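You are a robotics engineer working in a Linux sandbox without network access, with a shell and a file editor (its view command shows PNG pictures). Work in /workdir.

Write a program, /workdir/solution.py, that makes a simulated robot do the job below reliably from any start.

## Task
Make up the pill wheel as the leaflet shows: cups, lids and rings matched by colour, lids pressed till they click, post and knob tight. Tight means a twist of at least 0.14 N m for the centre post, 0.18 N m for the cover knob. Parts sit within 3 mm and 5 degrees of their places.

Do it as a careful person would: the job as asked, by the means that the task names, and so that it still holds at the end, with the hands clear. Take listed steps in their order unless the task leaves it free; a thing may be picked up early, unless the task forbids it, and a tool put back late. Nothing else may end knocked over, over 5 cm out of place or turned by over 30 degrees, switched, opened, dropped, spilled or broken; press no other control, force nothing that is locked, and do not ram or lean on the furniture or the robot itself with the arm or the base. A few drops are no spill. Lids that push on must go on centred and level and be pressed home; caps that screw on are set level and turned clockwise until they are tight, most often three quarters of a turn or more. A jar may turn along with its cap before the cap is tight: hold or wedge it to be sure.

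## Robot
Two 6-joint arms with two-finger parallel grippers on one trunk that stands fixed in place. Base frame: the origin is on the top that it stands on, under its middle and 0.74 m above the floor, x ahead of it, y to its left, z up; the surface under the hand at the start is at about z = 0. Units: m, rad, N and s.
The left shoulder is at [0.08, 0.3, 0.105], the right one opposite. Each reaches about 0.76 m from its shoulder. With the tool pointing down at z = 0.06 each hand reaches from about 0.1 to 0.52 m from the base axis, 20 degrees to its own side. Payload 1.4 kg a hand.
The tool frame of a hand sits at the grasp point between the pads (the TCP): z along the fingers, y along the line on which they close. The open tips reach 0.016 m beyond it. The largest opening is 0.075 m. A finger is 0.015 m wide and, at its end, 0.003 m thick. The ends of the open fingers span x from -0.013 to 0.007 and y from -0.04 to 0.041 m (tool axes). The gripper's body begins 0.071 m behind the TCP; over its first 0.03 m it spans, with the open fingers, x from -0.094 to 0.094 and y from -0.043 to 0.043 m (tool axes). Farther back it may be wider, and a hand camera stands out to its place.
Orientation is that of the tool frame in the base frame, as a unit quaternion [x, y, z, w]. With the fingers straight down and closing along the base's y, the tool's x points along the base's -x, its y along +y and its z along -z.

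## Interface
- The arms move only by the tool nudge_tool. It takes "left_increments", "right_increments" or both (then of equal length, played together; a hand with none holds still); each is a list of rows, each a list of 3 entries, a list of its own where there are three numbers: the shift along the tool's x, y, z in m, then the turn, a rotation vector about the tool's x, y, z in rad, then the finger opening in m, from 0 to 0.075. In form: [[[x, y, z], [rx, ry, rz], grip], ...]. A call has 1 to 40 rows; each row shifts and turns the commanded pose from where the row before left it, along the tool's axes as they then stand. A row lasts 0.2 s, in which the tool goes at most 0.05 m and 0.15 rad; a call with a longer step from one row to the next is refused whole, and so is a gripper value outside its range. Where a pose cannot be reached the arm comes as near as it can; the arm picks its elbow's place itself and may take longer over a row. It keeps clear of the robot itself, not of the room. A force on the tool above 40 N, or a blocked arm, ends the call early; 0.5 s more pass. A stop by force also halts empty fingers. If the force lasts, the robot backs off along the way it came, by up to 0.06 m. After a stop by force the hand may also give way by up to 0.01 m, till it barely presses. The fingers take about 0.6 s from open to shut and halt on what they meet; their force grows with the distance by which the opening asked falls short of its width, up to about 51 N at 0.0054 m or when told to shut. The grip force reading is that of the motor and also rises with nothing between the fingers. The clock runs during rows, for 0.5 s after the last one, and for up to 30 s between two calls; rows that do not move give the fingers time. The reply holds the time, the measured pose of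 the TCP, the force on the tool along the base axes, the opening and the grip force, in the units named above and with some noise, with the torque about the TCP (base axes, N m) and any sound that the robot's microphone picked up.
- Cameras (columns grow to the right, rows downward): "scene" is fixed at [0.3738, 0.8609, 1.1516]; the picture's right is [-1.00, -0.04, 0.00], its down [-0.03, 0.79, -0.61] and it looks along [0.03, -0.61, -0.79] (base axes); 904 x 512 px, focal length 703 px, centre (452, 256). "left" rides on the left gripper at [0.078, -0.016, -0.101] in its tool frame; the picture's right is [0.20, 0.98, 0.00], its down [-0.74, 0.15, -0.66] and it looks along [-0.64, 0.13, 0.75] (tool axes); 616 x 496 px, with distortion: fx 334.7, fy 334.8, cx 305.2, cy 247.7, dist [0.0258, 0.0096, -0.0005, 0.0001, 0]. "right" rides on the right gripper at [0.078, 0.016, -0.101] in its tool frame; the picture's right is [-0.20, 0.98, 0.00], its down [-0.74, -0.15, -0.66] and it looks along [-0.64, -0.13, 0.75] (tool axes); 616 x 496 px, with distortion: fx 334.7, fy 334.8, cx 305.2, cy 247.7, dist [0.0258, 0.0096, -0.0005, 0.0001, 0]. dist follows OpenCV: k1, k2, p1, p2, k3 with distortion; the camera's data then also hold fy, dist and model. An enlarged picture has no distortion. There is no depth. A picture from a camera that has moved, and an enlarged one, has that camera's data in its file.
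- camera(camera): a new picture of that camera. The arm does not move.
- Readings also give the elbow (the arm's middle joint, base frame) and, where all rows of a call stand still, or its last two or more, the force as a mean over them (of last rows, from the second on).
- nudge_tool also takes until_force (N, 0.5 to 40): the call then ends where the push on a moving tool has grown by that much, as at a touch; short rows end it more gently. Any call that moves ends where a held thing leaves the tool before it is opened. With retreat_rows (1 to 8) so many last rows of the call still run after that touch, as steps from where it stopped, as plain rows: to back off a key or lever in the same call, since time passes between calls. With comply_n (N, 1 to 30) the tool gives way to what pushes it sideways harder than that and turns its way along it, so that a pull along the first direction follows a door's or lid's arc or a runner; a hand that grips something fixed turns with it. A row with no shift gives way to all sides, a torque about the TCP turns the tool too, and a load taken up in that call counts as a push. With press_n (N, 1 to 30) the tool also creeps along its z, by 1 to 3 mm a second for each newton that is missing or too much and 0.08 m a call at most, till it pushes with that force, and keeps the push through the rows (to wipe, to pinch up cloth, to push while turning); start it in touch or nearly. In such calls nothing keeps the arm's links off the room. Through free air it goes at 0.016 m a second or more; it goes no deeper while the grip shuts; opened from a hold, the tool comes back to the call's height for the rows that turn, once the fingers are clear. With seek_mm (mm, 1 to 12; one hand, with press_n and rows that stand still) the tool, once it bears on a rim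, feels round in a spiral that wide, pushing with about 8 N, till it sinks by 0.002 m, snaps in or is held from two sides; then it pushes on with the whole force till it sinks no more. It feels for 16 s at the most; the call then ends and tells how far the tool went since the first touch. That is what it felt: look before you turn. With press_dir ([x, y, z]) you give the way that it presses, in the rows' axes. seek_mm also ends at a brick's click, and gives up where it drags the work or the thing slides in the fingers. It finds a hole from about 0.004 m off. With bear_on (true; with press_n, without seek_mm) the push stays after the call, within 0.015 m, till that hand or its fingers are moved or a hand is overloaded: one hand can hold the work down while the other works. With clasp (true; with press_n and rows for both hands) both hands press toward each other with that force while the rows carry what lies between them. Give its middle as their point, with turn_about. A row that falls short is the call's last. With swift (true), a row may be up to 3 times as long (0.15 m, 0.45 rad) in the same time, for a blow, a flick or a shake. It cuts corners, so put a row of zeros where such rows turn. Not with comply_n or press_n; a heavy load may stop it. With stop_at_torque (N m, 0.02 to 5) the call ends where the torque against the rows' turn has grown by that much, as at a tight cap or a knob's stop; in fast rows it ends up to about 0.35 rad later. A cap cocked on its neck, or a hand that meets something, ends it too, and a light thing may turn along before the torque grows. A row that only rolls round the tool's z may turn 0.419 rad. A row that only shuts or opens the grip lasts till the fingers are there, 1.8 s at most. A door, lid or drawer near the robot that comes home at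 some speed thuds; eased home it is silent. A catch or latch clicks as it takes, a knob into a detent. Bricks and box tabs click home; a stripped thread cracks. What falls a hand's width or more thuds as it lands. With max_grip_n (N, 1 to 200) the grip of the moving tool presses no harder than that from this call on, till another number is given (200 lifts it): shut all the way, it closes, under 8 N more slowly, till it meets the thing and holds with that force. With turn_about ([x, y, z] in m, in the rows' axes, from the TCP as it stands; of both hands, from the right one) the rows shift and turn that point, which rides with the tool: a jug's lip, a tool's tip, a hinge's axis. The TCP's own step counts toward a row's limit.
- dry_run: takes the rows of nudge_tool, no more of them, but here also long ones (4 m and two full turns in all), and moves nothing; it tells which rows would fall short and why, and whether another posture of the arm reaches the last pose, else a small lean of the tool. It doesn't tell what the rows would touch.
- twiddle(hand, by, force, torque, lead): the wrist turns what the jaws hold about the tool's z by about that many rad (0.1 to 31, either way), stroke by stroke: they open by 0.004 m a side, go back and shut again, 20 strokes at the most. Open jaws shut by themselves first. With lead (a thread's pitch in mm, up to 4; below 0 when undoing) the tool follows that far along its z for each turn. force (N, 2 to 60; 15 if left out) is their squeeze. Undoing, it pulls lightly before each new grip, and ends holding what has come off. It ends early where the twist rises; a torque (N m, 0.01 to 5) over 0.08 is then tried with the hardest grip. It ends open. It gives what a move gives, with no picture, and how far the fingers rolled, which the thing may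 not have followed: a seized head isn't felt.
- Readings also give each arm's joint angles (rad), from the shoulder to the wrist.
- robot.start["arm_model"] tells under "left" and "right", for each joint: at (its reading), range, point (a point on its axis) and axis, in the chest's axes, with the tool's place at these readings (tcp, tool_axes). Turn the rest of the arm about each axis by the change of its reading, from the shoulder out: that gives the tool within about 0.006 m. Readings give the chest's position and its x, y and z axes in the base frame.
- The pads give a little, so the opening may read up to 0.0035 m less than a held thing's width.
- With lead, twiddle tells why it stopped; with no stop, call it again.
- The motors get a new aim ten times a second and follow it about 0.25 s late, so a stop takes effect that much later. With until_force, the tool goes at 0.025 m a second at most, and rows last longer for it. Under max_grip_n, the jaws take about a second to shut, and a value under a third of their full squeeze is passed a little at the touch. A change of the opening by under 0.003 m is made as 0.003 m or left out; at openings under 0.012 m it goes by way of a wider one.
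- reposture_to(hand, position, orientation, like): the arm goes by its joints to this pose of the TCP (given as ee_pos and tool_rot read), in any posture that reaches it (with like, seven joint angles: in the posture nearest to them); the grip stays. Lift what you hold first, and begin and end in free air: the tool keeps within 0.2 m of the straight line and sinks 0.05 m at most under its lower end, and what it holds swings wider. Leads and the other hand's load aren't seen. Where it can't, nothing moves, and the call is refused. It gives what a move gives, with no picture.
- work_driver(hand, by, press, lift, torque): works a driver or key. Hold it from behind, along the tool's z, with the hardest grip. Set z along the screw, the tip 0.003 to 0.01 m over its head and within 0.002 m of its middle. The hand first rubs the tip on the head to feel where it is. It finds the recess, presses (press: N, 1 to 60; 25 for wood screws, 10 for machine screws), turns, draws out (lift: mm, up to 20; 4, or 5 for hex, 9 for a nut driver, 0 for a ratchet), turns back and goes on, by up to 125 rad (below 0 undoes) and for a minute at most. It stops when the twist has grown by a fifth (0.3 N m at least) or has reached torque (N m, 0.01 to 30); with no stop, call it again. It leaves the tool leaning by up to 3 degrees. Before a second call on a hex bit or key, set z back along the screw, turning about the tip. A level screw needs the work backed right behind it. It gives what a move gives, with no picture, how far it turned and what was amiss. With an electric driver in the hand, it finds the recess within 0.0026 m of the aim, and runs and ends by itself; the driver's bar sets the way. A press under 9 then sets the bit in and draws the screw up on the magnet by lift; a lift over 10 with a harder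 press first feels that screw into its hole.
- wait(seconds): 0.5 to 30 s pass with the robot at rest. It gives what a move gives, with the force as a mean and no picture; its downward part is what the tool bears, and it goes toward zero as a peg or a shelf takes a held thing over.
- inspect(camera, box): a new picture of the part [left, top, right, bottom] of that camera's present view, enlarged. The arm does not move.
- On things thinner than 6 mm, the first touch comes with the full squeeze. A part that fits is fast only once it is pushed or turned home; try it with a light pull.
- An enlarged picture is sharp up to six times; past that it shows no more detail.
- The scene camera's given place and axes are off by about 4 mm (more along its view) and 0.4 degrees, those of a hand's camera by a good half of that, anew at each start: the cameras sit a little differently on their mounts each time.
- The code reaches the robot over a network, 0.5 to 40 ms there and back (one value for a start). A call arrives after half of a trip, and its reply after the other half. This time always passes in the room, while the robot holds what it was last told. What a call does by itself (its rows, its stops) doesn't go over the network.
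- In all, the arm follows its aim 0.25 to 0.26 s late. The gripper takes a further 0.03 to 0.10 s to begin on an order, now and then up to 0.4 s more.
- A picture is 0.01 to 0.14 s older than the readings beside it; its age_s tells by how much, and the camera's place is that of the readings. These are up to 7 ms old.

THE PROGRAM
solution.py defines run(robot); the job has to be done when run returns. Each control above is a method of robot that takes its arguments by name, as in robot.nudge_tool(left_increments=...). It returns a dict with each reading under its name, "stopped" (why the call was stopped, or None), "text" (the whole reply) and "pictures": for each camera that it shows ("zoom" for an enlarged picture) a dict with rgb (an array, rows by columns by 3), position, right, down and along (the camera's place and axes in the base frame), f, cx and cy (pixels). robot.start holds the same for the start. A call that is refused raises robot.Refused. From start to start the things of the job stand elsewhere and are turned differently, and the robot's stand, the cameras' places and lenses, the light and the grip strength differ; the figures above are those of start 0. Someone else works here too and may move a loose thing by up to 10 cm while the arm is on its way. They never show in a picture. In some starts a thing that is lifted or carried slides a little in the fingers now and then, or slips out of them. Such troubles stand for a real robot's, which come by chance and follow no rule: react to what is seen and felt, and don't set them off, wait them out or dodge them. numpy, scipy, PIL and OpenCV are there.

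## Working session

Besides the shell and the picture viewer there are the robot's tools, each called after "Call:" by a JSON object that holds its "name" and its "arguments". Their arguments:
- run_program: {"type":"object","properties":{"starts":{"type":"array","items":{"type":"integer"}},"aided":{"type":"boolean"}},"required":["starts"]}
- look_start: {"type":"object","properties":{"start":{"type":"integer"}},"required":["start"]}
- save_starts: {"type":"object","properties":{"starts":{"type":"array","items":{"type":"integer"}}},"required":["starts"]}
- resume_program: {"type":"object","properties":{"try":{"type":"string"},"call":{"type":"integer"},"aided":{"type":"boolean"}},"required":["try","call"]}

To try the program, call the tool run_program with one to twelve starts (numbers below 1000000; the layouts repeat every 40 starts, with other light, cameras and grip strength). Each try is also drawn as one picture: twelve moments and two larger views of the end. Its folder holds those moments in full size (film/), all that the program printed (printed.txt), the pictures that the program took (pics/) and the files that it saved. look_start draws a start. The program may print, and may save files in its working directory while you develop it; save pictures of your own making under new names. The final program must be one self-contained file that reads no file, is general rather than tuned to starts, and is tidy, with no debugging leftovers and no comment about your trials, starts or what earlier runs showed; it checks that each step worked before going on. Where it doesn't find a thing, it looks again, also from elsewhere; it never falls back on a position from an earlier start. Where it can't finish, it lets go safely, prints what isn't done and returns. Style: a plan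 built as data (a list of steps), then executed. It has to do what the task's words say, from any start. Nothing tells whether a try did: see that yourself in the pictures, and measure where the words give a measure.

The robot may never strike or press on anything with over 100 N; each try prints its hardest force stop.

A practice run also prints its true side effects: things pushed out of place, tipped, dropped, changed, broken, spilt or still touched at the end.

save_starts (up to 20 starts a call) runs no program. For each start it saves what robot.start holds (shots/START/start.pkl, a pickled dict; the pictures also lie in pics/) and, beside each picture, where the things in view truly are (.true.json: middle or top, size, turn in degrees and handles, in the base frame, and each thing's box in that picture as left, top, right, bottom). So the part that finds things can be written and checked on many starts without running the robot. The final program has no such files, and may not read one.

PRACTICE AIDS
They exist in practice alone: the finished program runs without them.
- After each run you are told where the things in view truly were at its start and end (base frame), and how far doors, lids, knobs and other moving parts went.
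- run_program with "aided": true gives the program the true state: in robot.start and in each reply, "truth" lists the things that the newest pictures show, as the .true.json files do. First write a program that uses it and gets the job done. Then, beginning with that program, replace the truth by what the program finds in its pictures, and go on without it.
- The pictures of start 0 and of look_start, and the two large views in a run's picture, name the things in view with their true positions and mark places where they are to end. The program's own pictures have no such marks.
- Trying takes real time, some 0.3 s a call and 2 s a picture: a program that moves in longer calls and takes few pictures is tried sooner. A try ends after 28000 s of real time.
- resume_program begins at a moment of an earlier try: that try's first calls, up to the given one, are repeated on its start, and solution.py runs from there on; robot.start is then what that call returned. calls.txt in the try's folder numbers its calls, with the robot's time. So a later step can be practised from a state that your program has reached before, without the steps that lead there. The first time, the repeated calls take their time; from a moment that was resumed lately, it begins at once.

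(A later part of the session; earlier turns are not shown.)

View /workdir/view/a.png

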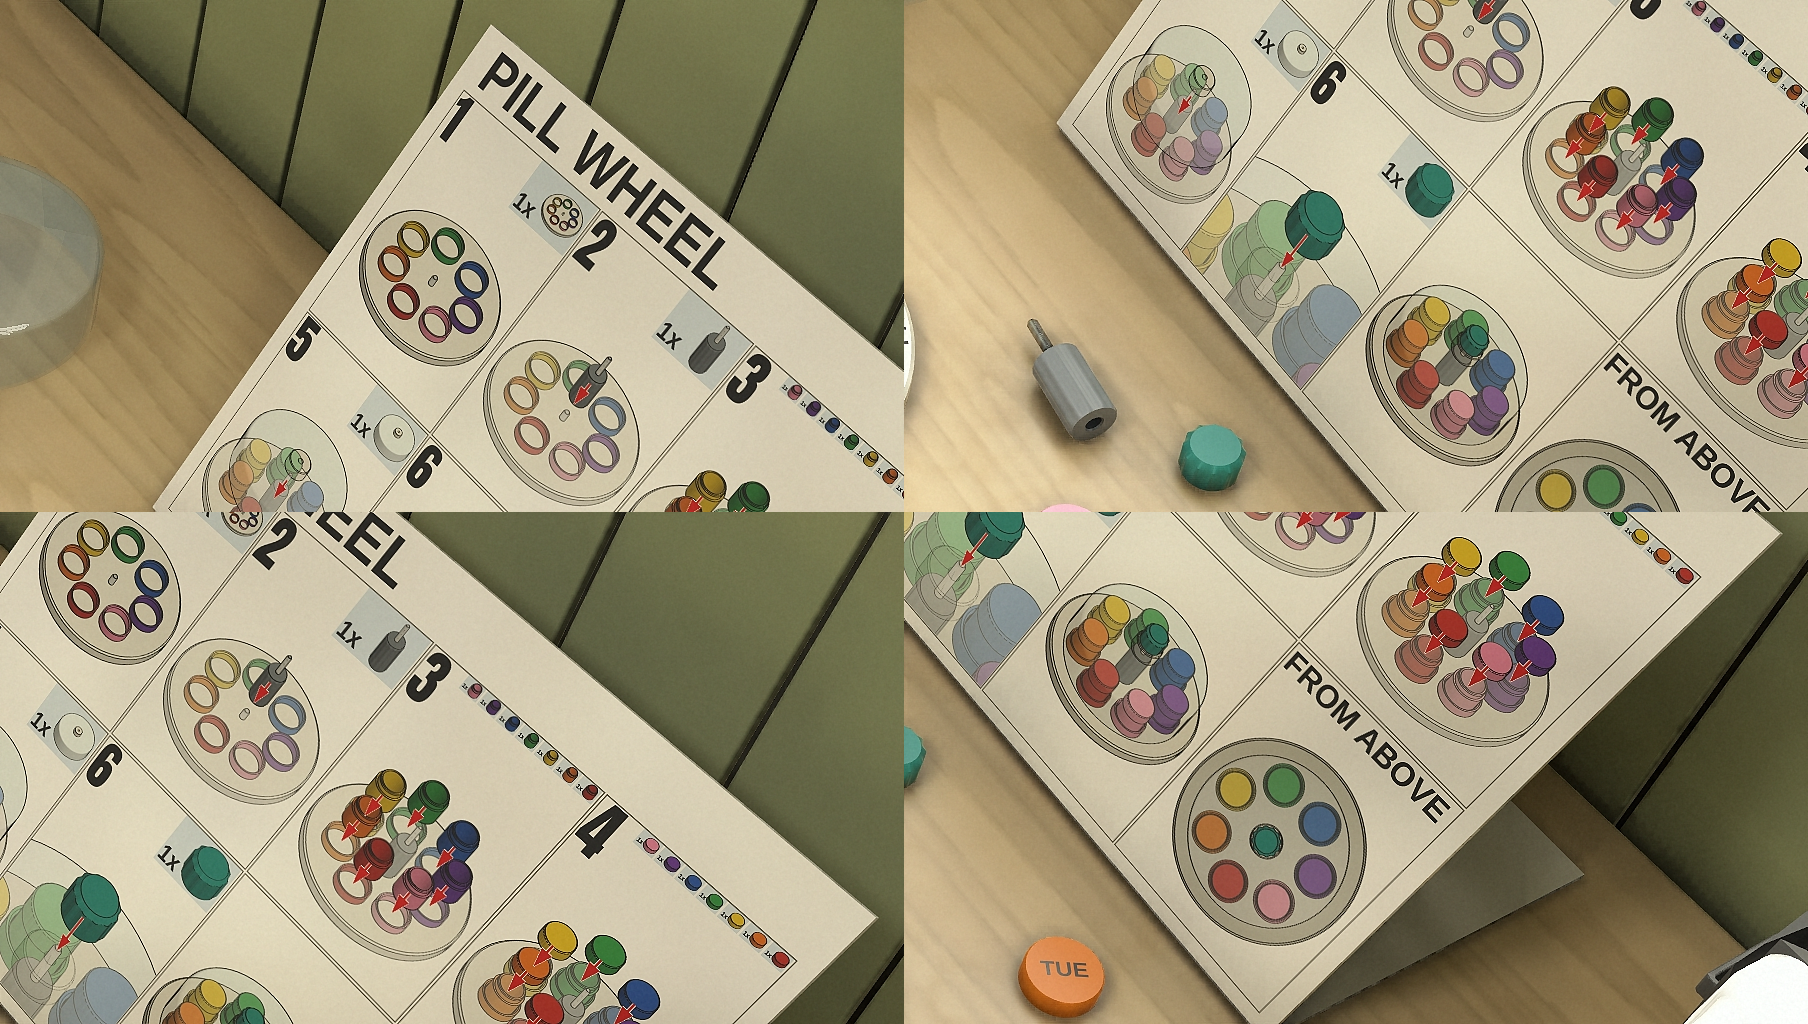

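View /workdir/view/b.png

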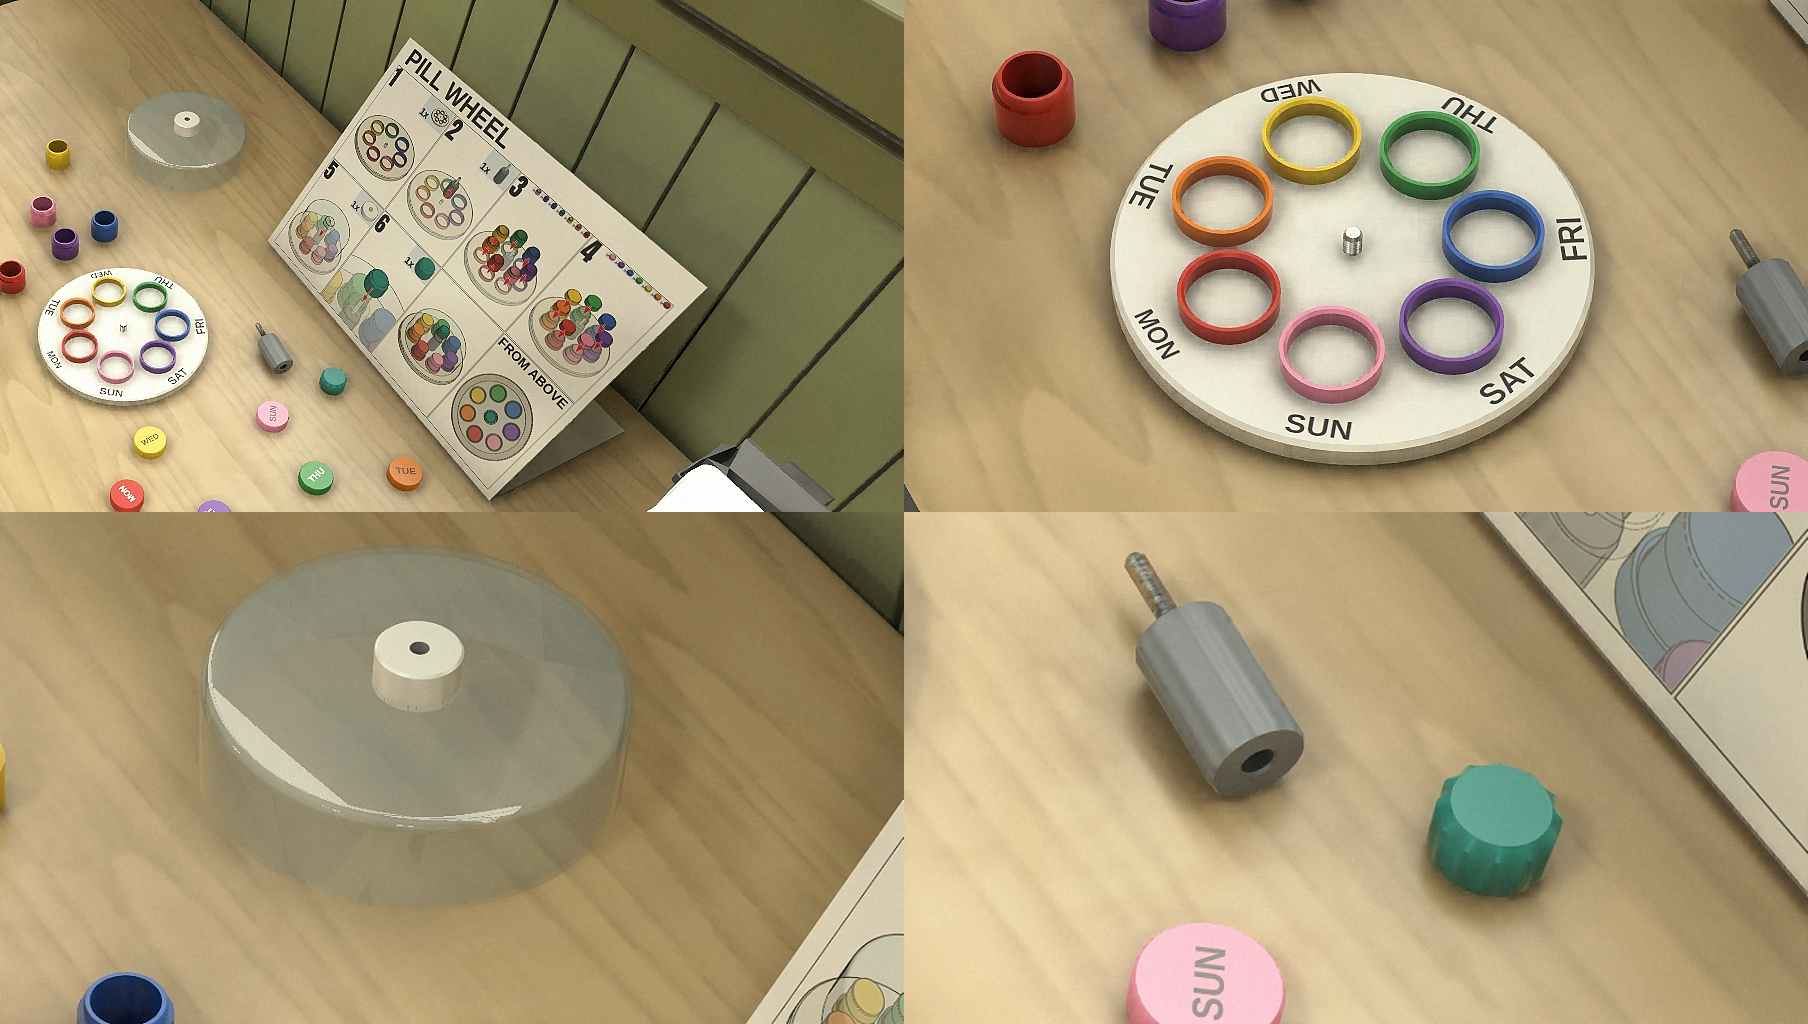

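```bash
cd /workdir; cat > solution.py <<'E'
import numpy as np, cv2, time
from scipy.spatial.transform import Rotation as Rot
def proj(p, X):
    d=np.array(X)-p['position']
    return p['cx']+p['f']*d@p['right']/(d@p['along']), p['cy']+p['f']*d@p['down']/(d@p['along'])
def show(r,tag,t0):
    print(tag,'real %.2f'%(time.time()-t0),r['time_s'],r['left_ee_pos'],r['left_tool_rot'],r['left_contact_force'],r['left_ft_torque'],r['left_opening'],r['left_grip_force'],r['left_joint angles'],r['stopped'],list(r['pictures'].keys()))
def run(robot):
    print([m for m in dir(robot) if not m.startswith('_')])
    Z=[0,0,0]
    show(robot.start,'start',time.time())
    t=time.time(); r=robot.nudge_tool(left_increments=[[Z,Z,0.075]]); show(r,'zero',t); print(r['text']); print(r.keys())
    t=time.time(); r=robot.nudge_tool(left_increments=[[Z,Z,0.075]]); show(r,'zero',t)
    t=time.time(); r=robot.nudge_tool(left_increments=[[[0,0,-0.02],Z,0.075]]*3); show(r,'up60',t)
    t=time.time(); r=robot.nudge_tool(left_increments=[[Z,Z,0.075]]*3); show(r,'zero',t)
    for i in range(6):
        t=time.time(); r=robot.nudge_tool(left_increments=[[[0.001,0,0],Z,0.075]]); show(r,'x+1',t)
    for i in range(6):
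        t=time.time(); r=robot.nudge_tool(left_increments=[[[0,0.001,0],Z,0.075]]); show(r,'y+1',t)
    for i in range(6):
        t=time.time(); r=robot.nudge_tool(left_increments=[[[0,0,0.001],Z,0.075]]); show(r,'z+1',t)
    t=time.time(); r=robot.wait(seconds=2); show(r,'wait',t); print(r['text'])
    t=time.time(); r=robot.dry_run(left_increments=[[[-0.5,0,0],Z,0.075]]); print(r, time.time()-t)
    t=time.time(); r=robot.camera(camera='left'); print(r['text'], r.keys(), time.time()-t)
    t=time.time(); r=robot.reposture_to(hand='left',position=[0.3,0.05,0.12],orientation=[0,1,0,0]); show(r,'repost',t); print(r['text'])
    t=time.time(); r=robot.camera(camera='scene'); p=r['pictures']['scene']; print(time.time()-t)
    u,v=proj(p,[0.3,0.05,0.2])
    r=robot.inspect(camera='scene',box=[u-130,v-80,u+130,v+80])
    t=time.time(); r=robot.reposture_to(hand='left',position=[0.3,0.05,0.12],orientation=list((Rot.from_euler('z',-1.57)*Rot.from_quat([0,1,0,0])).as_quat())); show(r,'repost',t)
    r=robot.inspect(camera='scene',box=[u-130,v-80,u+130,v+80])
    t=time.time(); r=robot.nudge_tool(left_increments=[[Z,Z,0.0]]); show(r,'shut',t)
    r=robot.inspect(camera='scene',box=[u-130,v-80,u+130,v+80])
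    r=robot.camera(camera='left')
E
```

```text
(no output)
```

Call:
{"name": "run_program", "arguments": {"starts": [16]}}

```text
start 16: the program ran to its end; ended at 23 s after 33 calls; force stops 0; side effects: none; picture: runs/004_start16/film.png
truly, at the start (base frame, m): pill wheel base middle [0.302, 0.26, 0.013], turned -89.0 degrees; red pill cup middle [0.223, 0.398, 0.014], turned -94.0 degrees; orange pill cup middle [0.163, 0.493, 0.014], turned -148.0 degrees; yellow pill cup middle [0.377, 0.57, 0.014], turned 132.0 degrees; green pill cup middle [0.208, 0.666, 0.014], turned -156.0 degrees; blue pill cup middle [0.366, 0.42, 0.014], turned 4.0 degrees; purple pill cup middle [0.307, 0.416, 0.014], turned 26.0 degrees; pink pill cup middle [0.309, 0.481, 0.014], turned -123.0 degrees; clear cover middle [0.542, 0.507, 0.029], turned -173.0 degrees; red cup lid middle [0.199, 0.07, 0.006], turned 100.0 degrees; orange cup lid middle [0.472, -0.048, 0.006], turned -32.0 degrees; yellow cup lid middle [0.254, 0.115, 0.006], turned 1.0 degrees; green cup lid middle [0.386, -0.007, 0.006], turned 14.0 degrees; blue cup lid middle [0.302, -0.188, 0.006], turned 177.0 degrees; purple cup lid middle [0.266, 0.005, 0.006], turned 113.0 degrees; pink cup lid middle [0.391, 0.08, 0.006], turned 53.0 degrees
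truly, at the end (base frame, m): pill wheel base middle [0.302, 0.26, 0.013], turned -89.0 degrees; red pill cup middle [0.223, 0.398, 0.014], turned -94.0 degrees; orange pill cup middle [0.163, 0.493, 0.014], turned -148.0 degrees; green pill cup middle [0.208, 0.666, 0.014], turned -156.0 degrees; blue pill cup middle [0.366, 0.42, 0.014], turned 4.0 degrees; purple pill cup middle [0.307, 0.416, 0.014], turned 26.0 degrees; clear cover middle [0.542, 0.507, 0.029], turned -173.0 degrees; red cup lid middle [0.199, 0.07, 0.006], turned 100.0 degrees; orange cup lid middle [0.472, -0.048, 0.006], turned -32.0 degrees; yellow cup lid middle [0.254, 0.115, 0.006], turned 1.0 degrees; green cup lid middle [0.386, -0.007, 0.006], turned 14.0 degrees; blue cup lid middle [0.302, -0.188, 0.006], turned 177.0 degrees; purple cup lid middle [0.266, 0.005, 0.006], turned 113.0 degrees; pink cup lid middle [0.391, 0.08, 0.006], turned 53.0 degrees; centre post middle [0.442, 0.159, 0.013], turned 82.0 degrees; cover knob middle [0.478, 0.085, 0.009], turned -54.0 degrees
.1607]
left_tool_rot: [-0.002, 1.0, 0.02, 0.003]
left_contact_force: [1.0, 0.0, 0.1]
left_mean force: [0.45, 0.25, 0.4]
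left_ft_torque: [0.12, -0.07, -0.01]
left_opening: 0.075
left_grip_force: 0.1
left_joint angles: [-1.103, 0.394, 0.0, 1.208, 1.501, 1.583, -1.1]
left_elbow: [0.115, 0.4078, 0.3491]
right_ee_pos: [0.3983, -0.296, 0.1182]
right_tool_rot: [0.001, 1.0, 0.003, -0.017]
right_contact_force: [0.1, 0.3, 0.1]
right_mean force: [-0.02, 0.09, 0.15]
right_ft_torque: [0.03, 0.0, 0.02]
right_opening: 0.075
right_grip_force: 0.1
right_joint angles: [0.007, 0.466, 0.0, 1.281, 1.429, 1.564, 0.01]
right_elbow: [0.199, -0.2991, 0.341]
chest position: [-0.0, -0.0001, 0.1051]
chest axes: [[1.0, 0.0, 0.0], [0.0, 1.0, 0.0], [0.0, 0.0, 1.0]]
{'stopped': None, 'text': 'left hand would fall short: row 1 (row 1: joint 4 at its end (1 is at the shoulder); short by 0.47 m and 0.0 rad; no clear posture reaches the last pose from here)', 'left hand would fall short': 'row 1 (row 1: joint 4 at its end (1 is at the shoulder); short by 0.47 m and 0.0 rad; no clear posture reaches the last pose from here)', 'pictures': {}} 0.08667469024658203
taken dict_keys(['stopped', 'text', 'taken', 'pictures']) 0.5479888916015625
repost real 1.11 21.0 [0.2991, 0.0479, 0.1186] [0.0, 1.0, -0.003, -0.005] [5.9, -5.6, 2.4] [-0.11, 0.07, -0.05] 0.075 0.0 [0.723, 0.419, 0.0, 1.342, 1.382, 1.56, 0.723] None []
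time_s: 21.0
left_ee_pos: [0.2991, 0.0479, 0.1186]
left_tool_rot: [0.0, 1.0, -0.003, -0.005]
left_contact_force: [5.9, -5.6, 2.4]
left_ft_torque: [-0.11, 0.07, -0.05]
left_opening: 0.075
left_grip_force: 0.0
left_joint angles: [0.723, 0.419, 0.0, 1.342, 1.382, 1.56, 0.723]
left_elbow: [0.1559, 0.2161, 0.3462]
right_ee_pos: [0.3982, -0.2961, 0.1182]
right_tool_rot: [0.001, 1.0, 0.003, -0.017]
right_contact_force: [0.0, -0.1, 0.2]
right_ft_torque: [0.0, 0.01, 0.0]
right_opening: 0.075
right_grip_force: 0.2
right_joint angles: [0.007, 0.466, 0.0, 1.281, 1.429, 1.564, 0.01]
right_elbow: [0.199, -0.2991, 0.341]
chest position: [-0.0, -0.0001, 0.1051]
chest axes: [[1.0, -0.0001, 0.0], [0.0001, 1.0, 0.0], [0.0, 0.0, 1.0]]
0.7562088966369629
repost real 0.65 22.2 [0.3003, 0.0502, 0.1182] [0.705, 0.709, -0.002, -0.001] [3.2, -3.2, 2.8] [0.04, 0.05, 0.06] 0.075 0.0 [0.881, 0.424, 0.0, 1.337, 1.384, 1.566, -0.682] None []
shut real 0.54 23.4 [0.2995, 0.0498, 0.1182] [0.706, 0.708, -0.002, -0.003] [1.5, 0.2, -0.5] [0.01, 0.01, 0.01] 0.0 46.0 [0.885, 0.424, 0.0, 1.337, 1.386, 1.566, -0.682] None []
```

```bash
cd /workdir; grep -v '^right_\|^chest' runs/004_start16/printed.txt | head -70; ls runs/004_start16/pics; python3 -c "
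from PIL import Image
import glob
f=sorted(glob.glob('runs/004_start16/pics/*zoom*.png'))+[sorted(glob.glob('runs/004_start16/pics/*left*.png'))[-1]];print(f)
W=Image.new('RGB',(904*2,512*2))
for i,x in enumerate(f[:4]): W.paste(Image.open(x),((i%2)*904,(i//2)*512))
W.save('view/a.png')"
```

```text
['Refused', 'start']
start real 0.00 0.0 [0.1872, 0.6289, 0.1044] [-0.001, 1.0, 0.008, -0.003] [0.0, 0.0, -1.2] [0.01, 0.02, 0.03] 0.075 0.0 [-1.086, 0.372, 0.0, 1.466, 1.292, 1.583, -1.084] None ['scene', 'right', 'left']
zero real 0.38 0.8 [0.1871, 0.6291, 0.1044] [-0.001, 1.0, 0.008, -0.003] [-0.3, -0.5, 0.0] [0.01, -0.02, 0.0] 0.075 0.0 [-1.086, 0.372, 0.0, 1.466, 1.292, 1.583, -1.084] None []
time_s: 0.8
left_ee_pos: [0.1871, 0.6291, 0.1044]
left_tool_rot: [-0.001, 1.0, 0.008, -0.003]
left_contact_force: [-0.3, -0.5, 0.0]
left_mean force: [-0.03, 0.24, 0.1]
left_ft_torque: [0.01, -0.02, 0.0]
left_opening: 0.075
left_grip_force: 0.0
left_joint angles: [-1.086, 0.372, 0.0, 1.466, 1.292, 1.583, -1.084]
left_elbow: [0.114, 0.402, 0.351]
left joints allow a turn about the tool's z of: [0.873, -3.316]
dict_keys(['stopped', 'text', 'time_s', 'left_ee_pos', 'left_tool_rot', 'left_contact_force', 'left_mean force', 'left_ft_torque', 'left_opening', 'left_grip_force', 'left_joint angles', 'left_elbow', 'right_ee_pos', 'right_tool_rot', 'right_contact_force', 'right_mean force', 'right_ft_torque', 'right_opening', 'right_grip_force', 'right_joint angles', 'right_elbow', "left joints allow a turn about the tool's z of", 'chest position', 'chest axes', 'pictures'])
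zero real 0.34 1.5 [0.1871, 0.6291, 0.1044] [-0.001, 1.0, 0.008, -0.003] [-0.1, 0.4, 0.1] [0.0, -0.02, -0.01] 0.075 0.0 [-1.086, 0.372, 0.0, 1.466, 1.292, 1.583, -1.084] None []
up60 real 0.54 2.6 [0.1892, 0.6326, 0.1635] [-0.003, 1.0, 0.023, 0.005] [0.9, -0.5, -1.6] [0.19, -0.06, 0.04] 0.075 0.1 [-1.086, 0.38, 0.0, 1.215, 1.503, 1.583, -1.082] None []
zero real 0.51 3.7 [0.1892, 0.6327, 0.1634] [-0.002, 1.0, 0.023, 0.005] [0.2, -0.2, -1.2] [0.19, -0.09, -0.05] 0.075 0.0 [-1.086, 0.382, 0.0, 1.215, 1.501, 1.583, -1.082] None []
x+1 real 0.35 4.4 [0.1892, 0.6327, 0.1634] [-0.002, 1.0, 0.023, 0.005] [0.7, -0.3, -1.1] [0.13, -0.09, 0.01] 0.075 0.0 [-1.086, 0.382, 0.0, 1.215, 1.501, 1.583, -1.082] None []
x+1 real 0.34 5.1 [0.1889, 0.633, 0.1634] [-0.003, 1.0, 0.023, 0.005] [0.2, 1.4, 0.0] [0.13, -0.09, 0.01] 0.075 0.2 [-1.087, 0.38, 0.0, 1.215, 1.501, 1.583, -1.082] None []
x+1 real 0.53 5.8 [0.1871, 0.6329, 0.1622] [-0.003, 1.0, 0.021, 0.004] [0.9, 1.5, 0.7] [0.15, -0.13, 0.03] 0.075 0.0 [-1.091, 0.382, 0.0, 1.218, 1.501, 1.583, -1.084] None []
x+1 real 0.34 6.6 [0.1872, 0.6328, 0.1622] [-0.003, 1.0, 0.02, 0.004] [0.9, 0.8, 0.2] [0.13, -0.05, -0.01] 0.075 0.1 [-1.091, 0.382, 0.0, 1.218, 1.501, 1.583, -1.084] None []
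x+1 real 0.36 7.3 [0.1863, 0.6333, 0.1625] [-0.004, 1.0, 0.021, 0.004] [1.0, 2.1, 0.1] [0.13, -0.06, 0.04] 0.075 0.0 [-1.094, 0.382, 0.0, 1.218, 1.501, 1.583, -1.087] None []
x+1 real 0.39 8.0 [0.1849, 0.6332, 0.162] [-0.003, 1.0, 0.019, 0.003] [1.4, 0.7, -1.1] [0.14, -0.09, 0.03] 0.075 0.1 [-1.096, 0.38, 0.0, 1.222, 1.503, 1.583, -1.091] None []
y+1 real 0.35 8.7 [0.185, 0.6332, 0.1619] [-0.003, 1.0, 0.019, 0.003] [-0.3, -1.1, -1.8] [0.17, -0.06, 0.01] 0.075 0.0 [-1.096, 0.38, 0.0, 1.222, 1.503, 1.583, -1.091] None []
y+1 real 0.35 9.4 [0.1843, 0.6344, 0.163] [-0.003, 1.0, 0.021, 0.004] [-0.8, -1.4, -2.2] [0.18, -0.06, 0.02] 0.075 0.1 [-1.1, 0.38, 0.0, 1.218, 1.503, 1.583, -1.094] None []
y+1 real 0.33 10.2 [0.1847, 0.6353, 0.1636] [-0.003, 1.0, 0.023, 0.005] [-0.8, -3.3, -2.9] [0.15, -0.1, 0.03] 0.075 0.2 [-1.1, 0.382, 0.0, 1.213, 1.503, 1.583, -1.094] None []
y+1 real 0.50 10.9 [0.1848, 0.6353, 0.1636] [-0.003, 1.0, 0.023, 0.005] [-1.7, -3.1, -1.9] [0.15, -0.11, 0.05] 0.075 0.0 [-1.1, 0.382, 0.0, 1.213, 1.503, 1.583, -1.094] None []
y+1 real 0.35 11.6 [0.1845, 0.637, 0.164] [-0.003, 1.0, 0.025, 0.006] [2.5, 3.6, 1.3] [0.14, -0.05, -0.03] 0.075 0.1 [-1.101, 0.386, 0.0, 1.206, 1.501, 1.583, -1.096] None []
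y+1 real 0.35 12.3 [0.1842, 0.6379, 0.1639] [-0.003, 1.0, 0.024, 0.005] [-4.0, -9.2, -6.7] [0.24, -0.13, 0.07] 0.075 0.0 [-1.105, 0.387, 0.0, 1.203, 1.503, 1.583, -1.098] None []
z+1 real 0.35 13.0 [0.1844, 0.6382, 0.1639] [-0.003, 1.0, 0.025, 0.006] [3.1, 6.3, 3.4] [0.07, -0.06, 0.02] 0.075 0.1 [-1.103, 0.387, 0.0, 1.204, 1.501, 1.583, -1.098] None []
z+1 real 0.37 13.7 [0.1844, 0.6379, 0.1634] [-0.003, 1.0, 0.024, 0.005] [-0.4, -0.6, -0.9] [0.15, -0.05, 0.04] 0.075 0.0 [-1.103, 0.389, 0.0, 1.204, 1.501, 1.583, -1.098] None []
z+1 real 0.37 14.4 [0.1842, 0.6384, 0.1622] [-0.002, 1.0, 0.023, 0.004] [-3.4, -10.1, -6.6] [0.22, -0.18, 0.1] 0.075 0.0 [-1.103, 0.394, 0.0, 1.203, 1.503, 1.585, -1.1] None []
z+1 real 0.33 15.2 [0.1847, 0.6384, 0.1619] [-0.002, 1.0, 0.022, 0.004] [0.0, -1.3, -1.3] [0.13, -0.1, 0.02] 0.075 0.1 [-1.103, 0.394, 0.0, 1.203, 1.501, 1.583, -1.1] None []
z+1 real 0.49 15.9 [0.1847, 0.6385, 0.1619] [-0.002, 1.0, 0.022, 0.004] [-0.2, -0.5, 0.0] [0.13, -0.08, 0.03] 0.075 0.1 [-1.103, 0.394, 0.0, 1.203, 1.501, 1.583, -1.1] None []
z+1 real 0.35 16.6 [0.1847, 0.6378, 0.1607] [-0.002, 1.0, 0.021, 0.003] [1.3, 0.3, 0.9] [0.08, -0.05, 0.04] 0.075 0.0 [-1.101, 0.394, 0.0, 1.208, 1.499, 1.583, -1.1] None []
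wait real 1.08 19.1 [0.1846, 0.6378, 0.1607] [-0.002, 1.0, 0.02, 0.003] [1.0, 0.0, 0.1] [0.12, -0.07, -0.01] 0.075 0.1 [-1.103, 0.394, 0.0, 1.208, 1.501, 1.583, -1.1] None []
time_s: 19.1
left_ee_pos: [0.1846, 0.6378, 0.1607]
left_tool_rot: [-0.002, 1.0, 0.02, 0.003]
left_contact_force: [1.0, 0.0, 0.1]
left_mean force: [0.45, 0.25, 0.4]
left_ft_torque: [0.12, -0.07, -0.01]
left_opening: 0.075
left_grip_force: 0.1
left_joint angles: [-1.103, 0.394, 0.0, 1.208, 1.501, 1.583, -1.1]
left_elbow: [0.115, 0.4078, 0.3491]
{'stopped': None, 'text': 'left hand would fall short: row 1 (row 1: joint 4 at its end (1 is at the shoulder); short by 0.47 m and 0.0 rad; no clear posture reaches the last pose from here)', 'left hand would fall short': 'row 1 (row 1: joint 4 at its end (1 is at the shoulder); short by 0.47 m and 0.0 rad; no clear posture reaches the last pose from here)', 'pictures': {}} 0.08667469024658203
taken dict_keys(['stopped', 'text', 'taken', 'pictures']) 0.5479888916015625
repost real 1.11 21.0 [0.2991, 0.0479, 0.1186] [0.0, 1.0, -0.003, -0.005] [5.9, -5.6, 2.4] [-0.11, 0.07, -0.05] 0.075 0.0 [0.723, 0.419, 0.0, 1.342, 1.382, 1.56, 0.723] None []
time_s: 21.0
left_ee_pos: [0.2991, 0.0479, 0.1186]
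left_tool_rot: [0.0, 1.0, -0.003, -0.005]
left_contact_force: [5.9, -5.6, 2.4]
left_ft_torque: [-0.11, 0.07, -0.05]
left_opening: 0.075
left_grip_force: 0.0
left_joint angles: [0.723, 0.419, 0.0, 1.342, 1.382, 1.56, 0.723]
left_elbow: [0.1559, 0.2161, 0.3462]
0.7562088966369629
repost real 0.65 22.2 [0.3003, 0.0502, 0.1182] [0.705, 0.709, -0.002, -0.001] [3.2, -3.2, 2.8] [0.04, 0.05, 0.06] 0.075 0.0 [0.881, 0.424, 0.0, 1.337, 1.384, 1.566, -0.682] None []
shut real 0.54 23.4 [0.2995, 0.0498, 0.1182] [0.706, 0.708, -0.002, -0.003] [1.5, 0.2, -0.5] [0.01, 0.01, 0.01] 0.0 46.0 [0.885, 0.424, 0.0, 1.337, 1.386, 1.566, -0.682] None []
000_left.json
000_left.png
000_right.json
000_right.png
000_scene.json
000_scene.png
028_left.json
028_left.png
031_scene.json
031_scene.png
032_zoom.json
032_zoom.png
034_zoom.json
034_zoom.png
036_zoom.json
036_zoom.png
037_left.json
037_left.png
['runs/004_start16/pics/032_zoom.png', 'runs/004_start16/pics/034_zoom.png', 'runs/004_start16/pics/036_zoom.png', 'runs/004_start16/pics/037_left.png']
```

View /workdir/view/a.png

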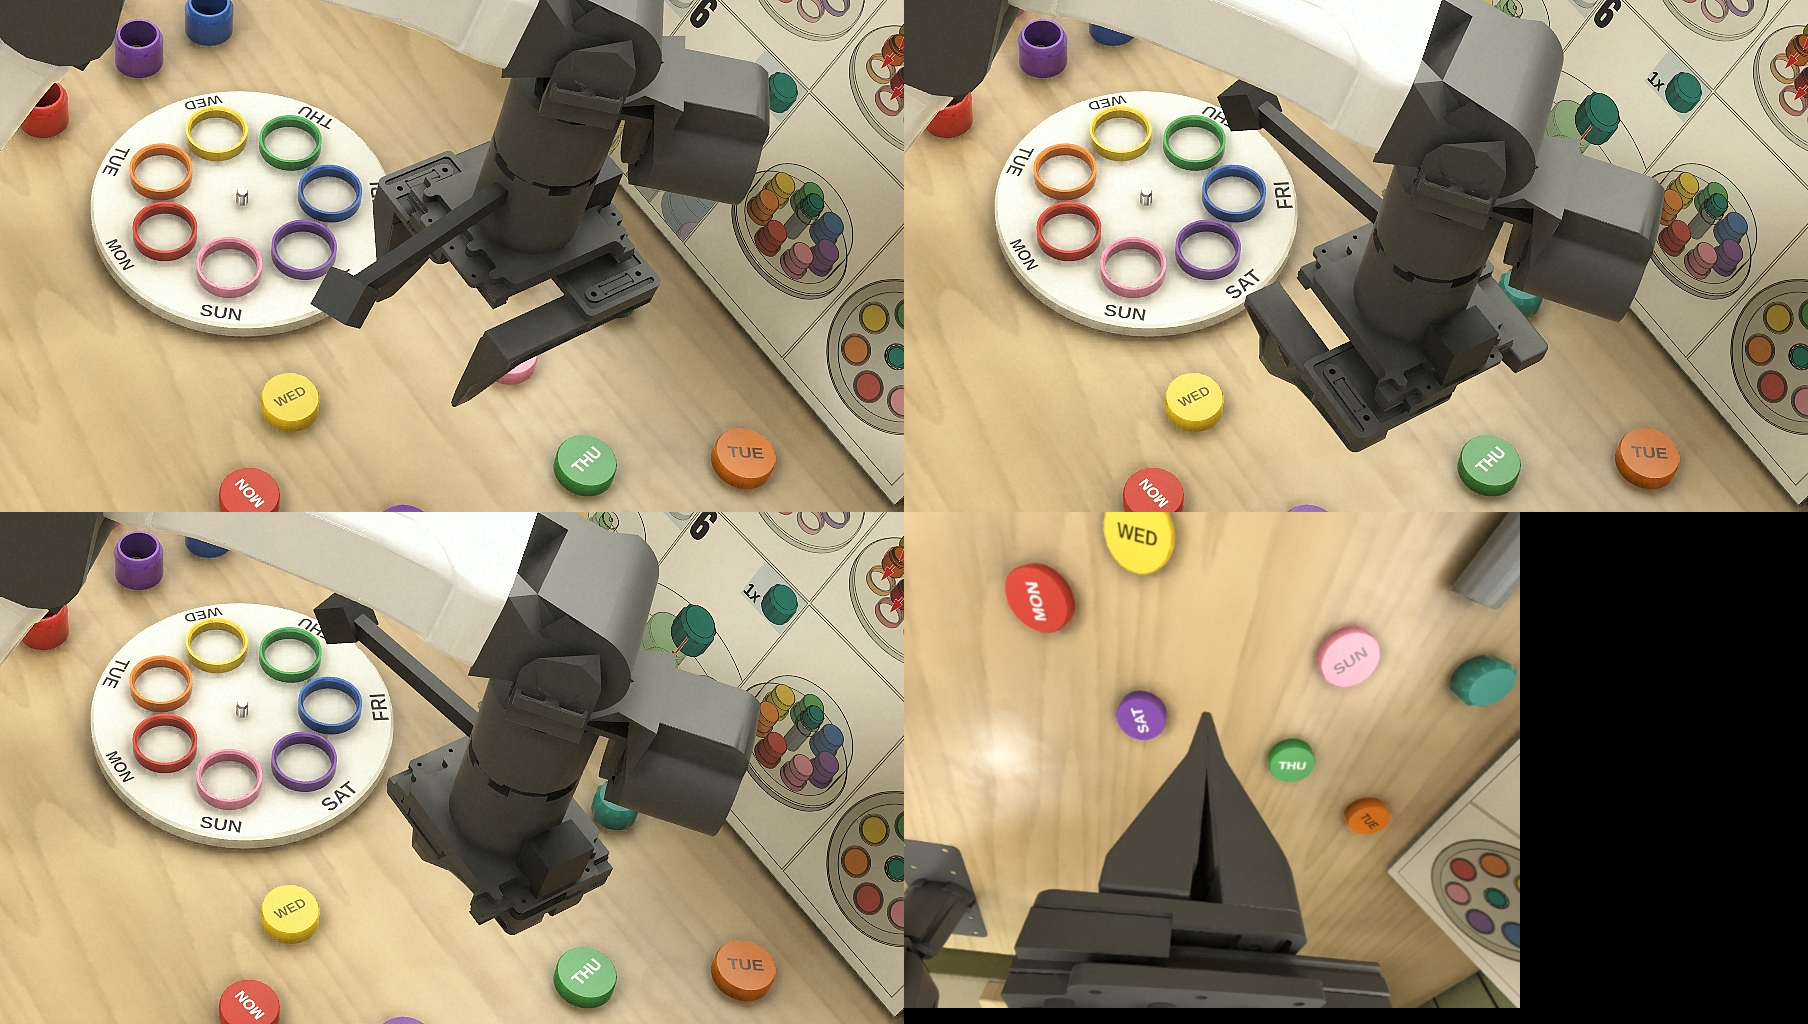

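```bash
cd /workdir; mkdir -p dev; cat > dev/explib.py <<'E'
import numpy as np, cv2, time, pickle
from scipy.spatial.transform import Rotation as Rot
Z3=[0,0,0]
DOWN=Rot.from_quat([0,1,0,0])
def proj(p, X):
    d=np.array(X)-p['position']
    return p['cx']+p['f']*d@p['right']/(d@p['along']), p['cy']+p['f']*d@p['down']/(d@p['along'])
def tool(yaw,pitch=0,roll=0):
    return Rot.from_euler('z',yaw)*Rot.from_euler('y',-pitch)*DOWN*Rot.from_euler('z',roll)
class A:
    def __init__(s,robot,h):
        s.robot=robot; s.h=h; s.r=robot.start; s.g=0.075
    @property
    def p(s): return np.array(s.r[s.h+'_ee_pos'])
    @property
    def R(s): return Rot.from_quat(s.r[s.h+'_tool_rot'])
    def rows(s,rows,**k):
        s.r=s.robot.nudge_tool(**{s.h+'_increments':rows},**k); return s.r
    def shift(s,d,rot=None,step=0.03,**k):
        d=np.array(d,float); R=s.R; rv=np.zeros(3) if rot is None else (R.inv()*rot).as_rotvec()
        n=int(max(1,np.ceil(np.linalg.norm(d)/step),np.ceil(np.linalg.norm(rv)/0.14)))
        rows=[]
        for i in range(n):
            Ri=R*Rot.from_rotvec(rv*i/n)
            rows.append([list(map(float,Ri.inv().apply(d/n))),list(map(float,rv/n)),s.g])
        return s.rows(rows,**k)
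    def go(s,p,rot=None,it=1,**k):
        for i in range(it): s.shift(np.array(p)-s.p,rot,**k)
    def rep(s,p,rot):
        s.r=s.robot.reposture_to(hand=s.h,position=list(map(float,p)),orientation=list(map(float,rot.as_quat())))
    def grip(s,g,n=1,**k):
        s.g=g; return s.rows([[Z3,Z3,g]]*n,**k)
    def show(s,tag=''):
        r=s.r;h=s.h
        print(tag,r['time_s'],r[h+'_ee_pos'],np.round(np.degrees((DOWN.inv()*s.R).as_rotvec()),1),'F',r[h+'_contact_force'],'T',r[h+'_ft_torque'],'o',r[h+'_opening'],r[h+'_grip_force'],'q',r[h+'_joint angles'],r['stopped'],{k:v for k,v in r.items() if not k.startswith(('left_','right_','chest','left j','right j')) and k not in('text','stopped','time_s','pictures','truth')})
def truth(r):
    return {t['name']:t for t in r['truth']}
E
cat > dev/e1.py <<'E'
def run(robot):
    T=truth(robot.start); B=np.array(T['pill wheel base']['centre']); B[2]=0.01
    rng=np.random.default_rng(1)
    L=A(robot,'left'); L.shift([0,0,0.05])
    az=np.arctan2(B[1]-0.3,B[0]-0.06)
    log=[]
    for i in range(40):
        yaw=az+rng.uniform(-1.5,1.5); pitch=rng.uniform(-0.15,0.3) if i%2 else 0
        R=tool(yaw,pitch)
        z=rng.uniform(0.07,0.16)
        f=np.array([np.cos(yaw),np.sin(yaw),0])
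        p=B-f*rng.uniform(0,0.06)*1+rng.uniform(-0.03,0.03,3); p[2]=z
        try:
            L.go(p,R,it=1)
        except robot.Refused as e:
            print(e); continue
        L.show(i)
        pic=robot.camera(camera='left')['pictures']['left']
        log.append(dict(r={k:v for k,v in L.r.items() if k!='pictures'},pic=pic))
    pickle.dump(dict(log=log,T=T,model=robot.start['arm_model']),open('log.pkl','wb'))
E
cat dev/explib.py dev/e1.py > solution.py
```

```text
(no output)
```

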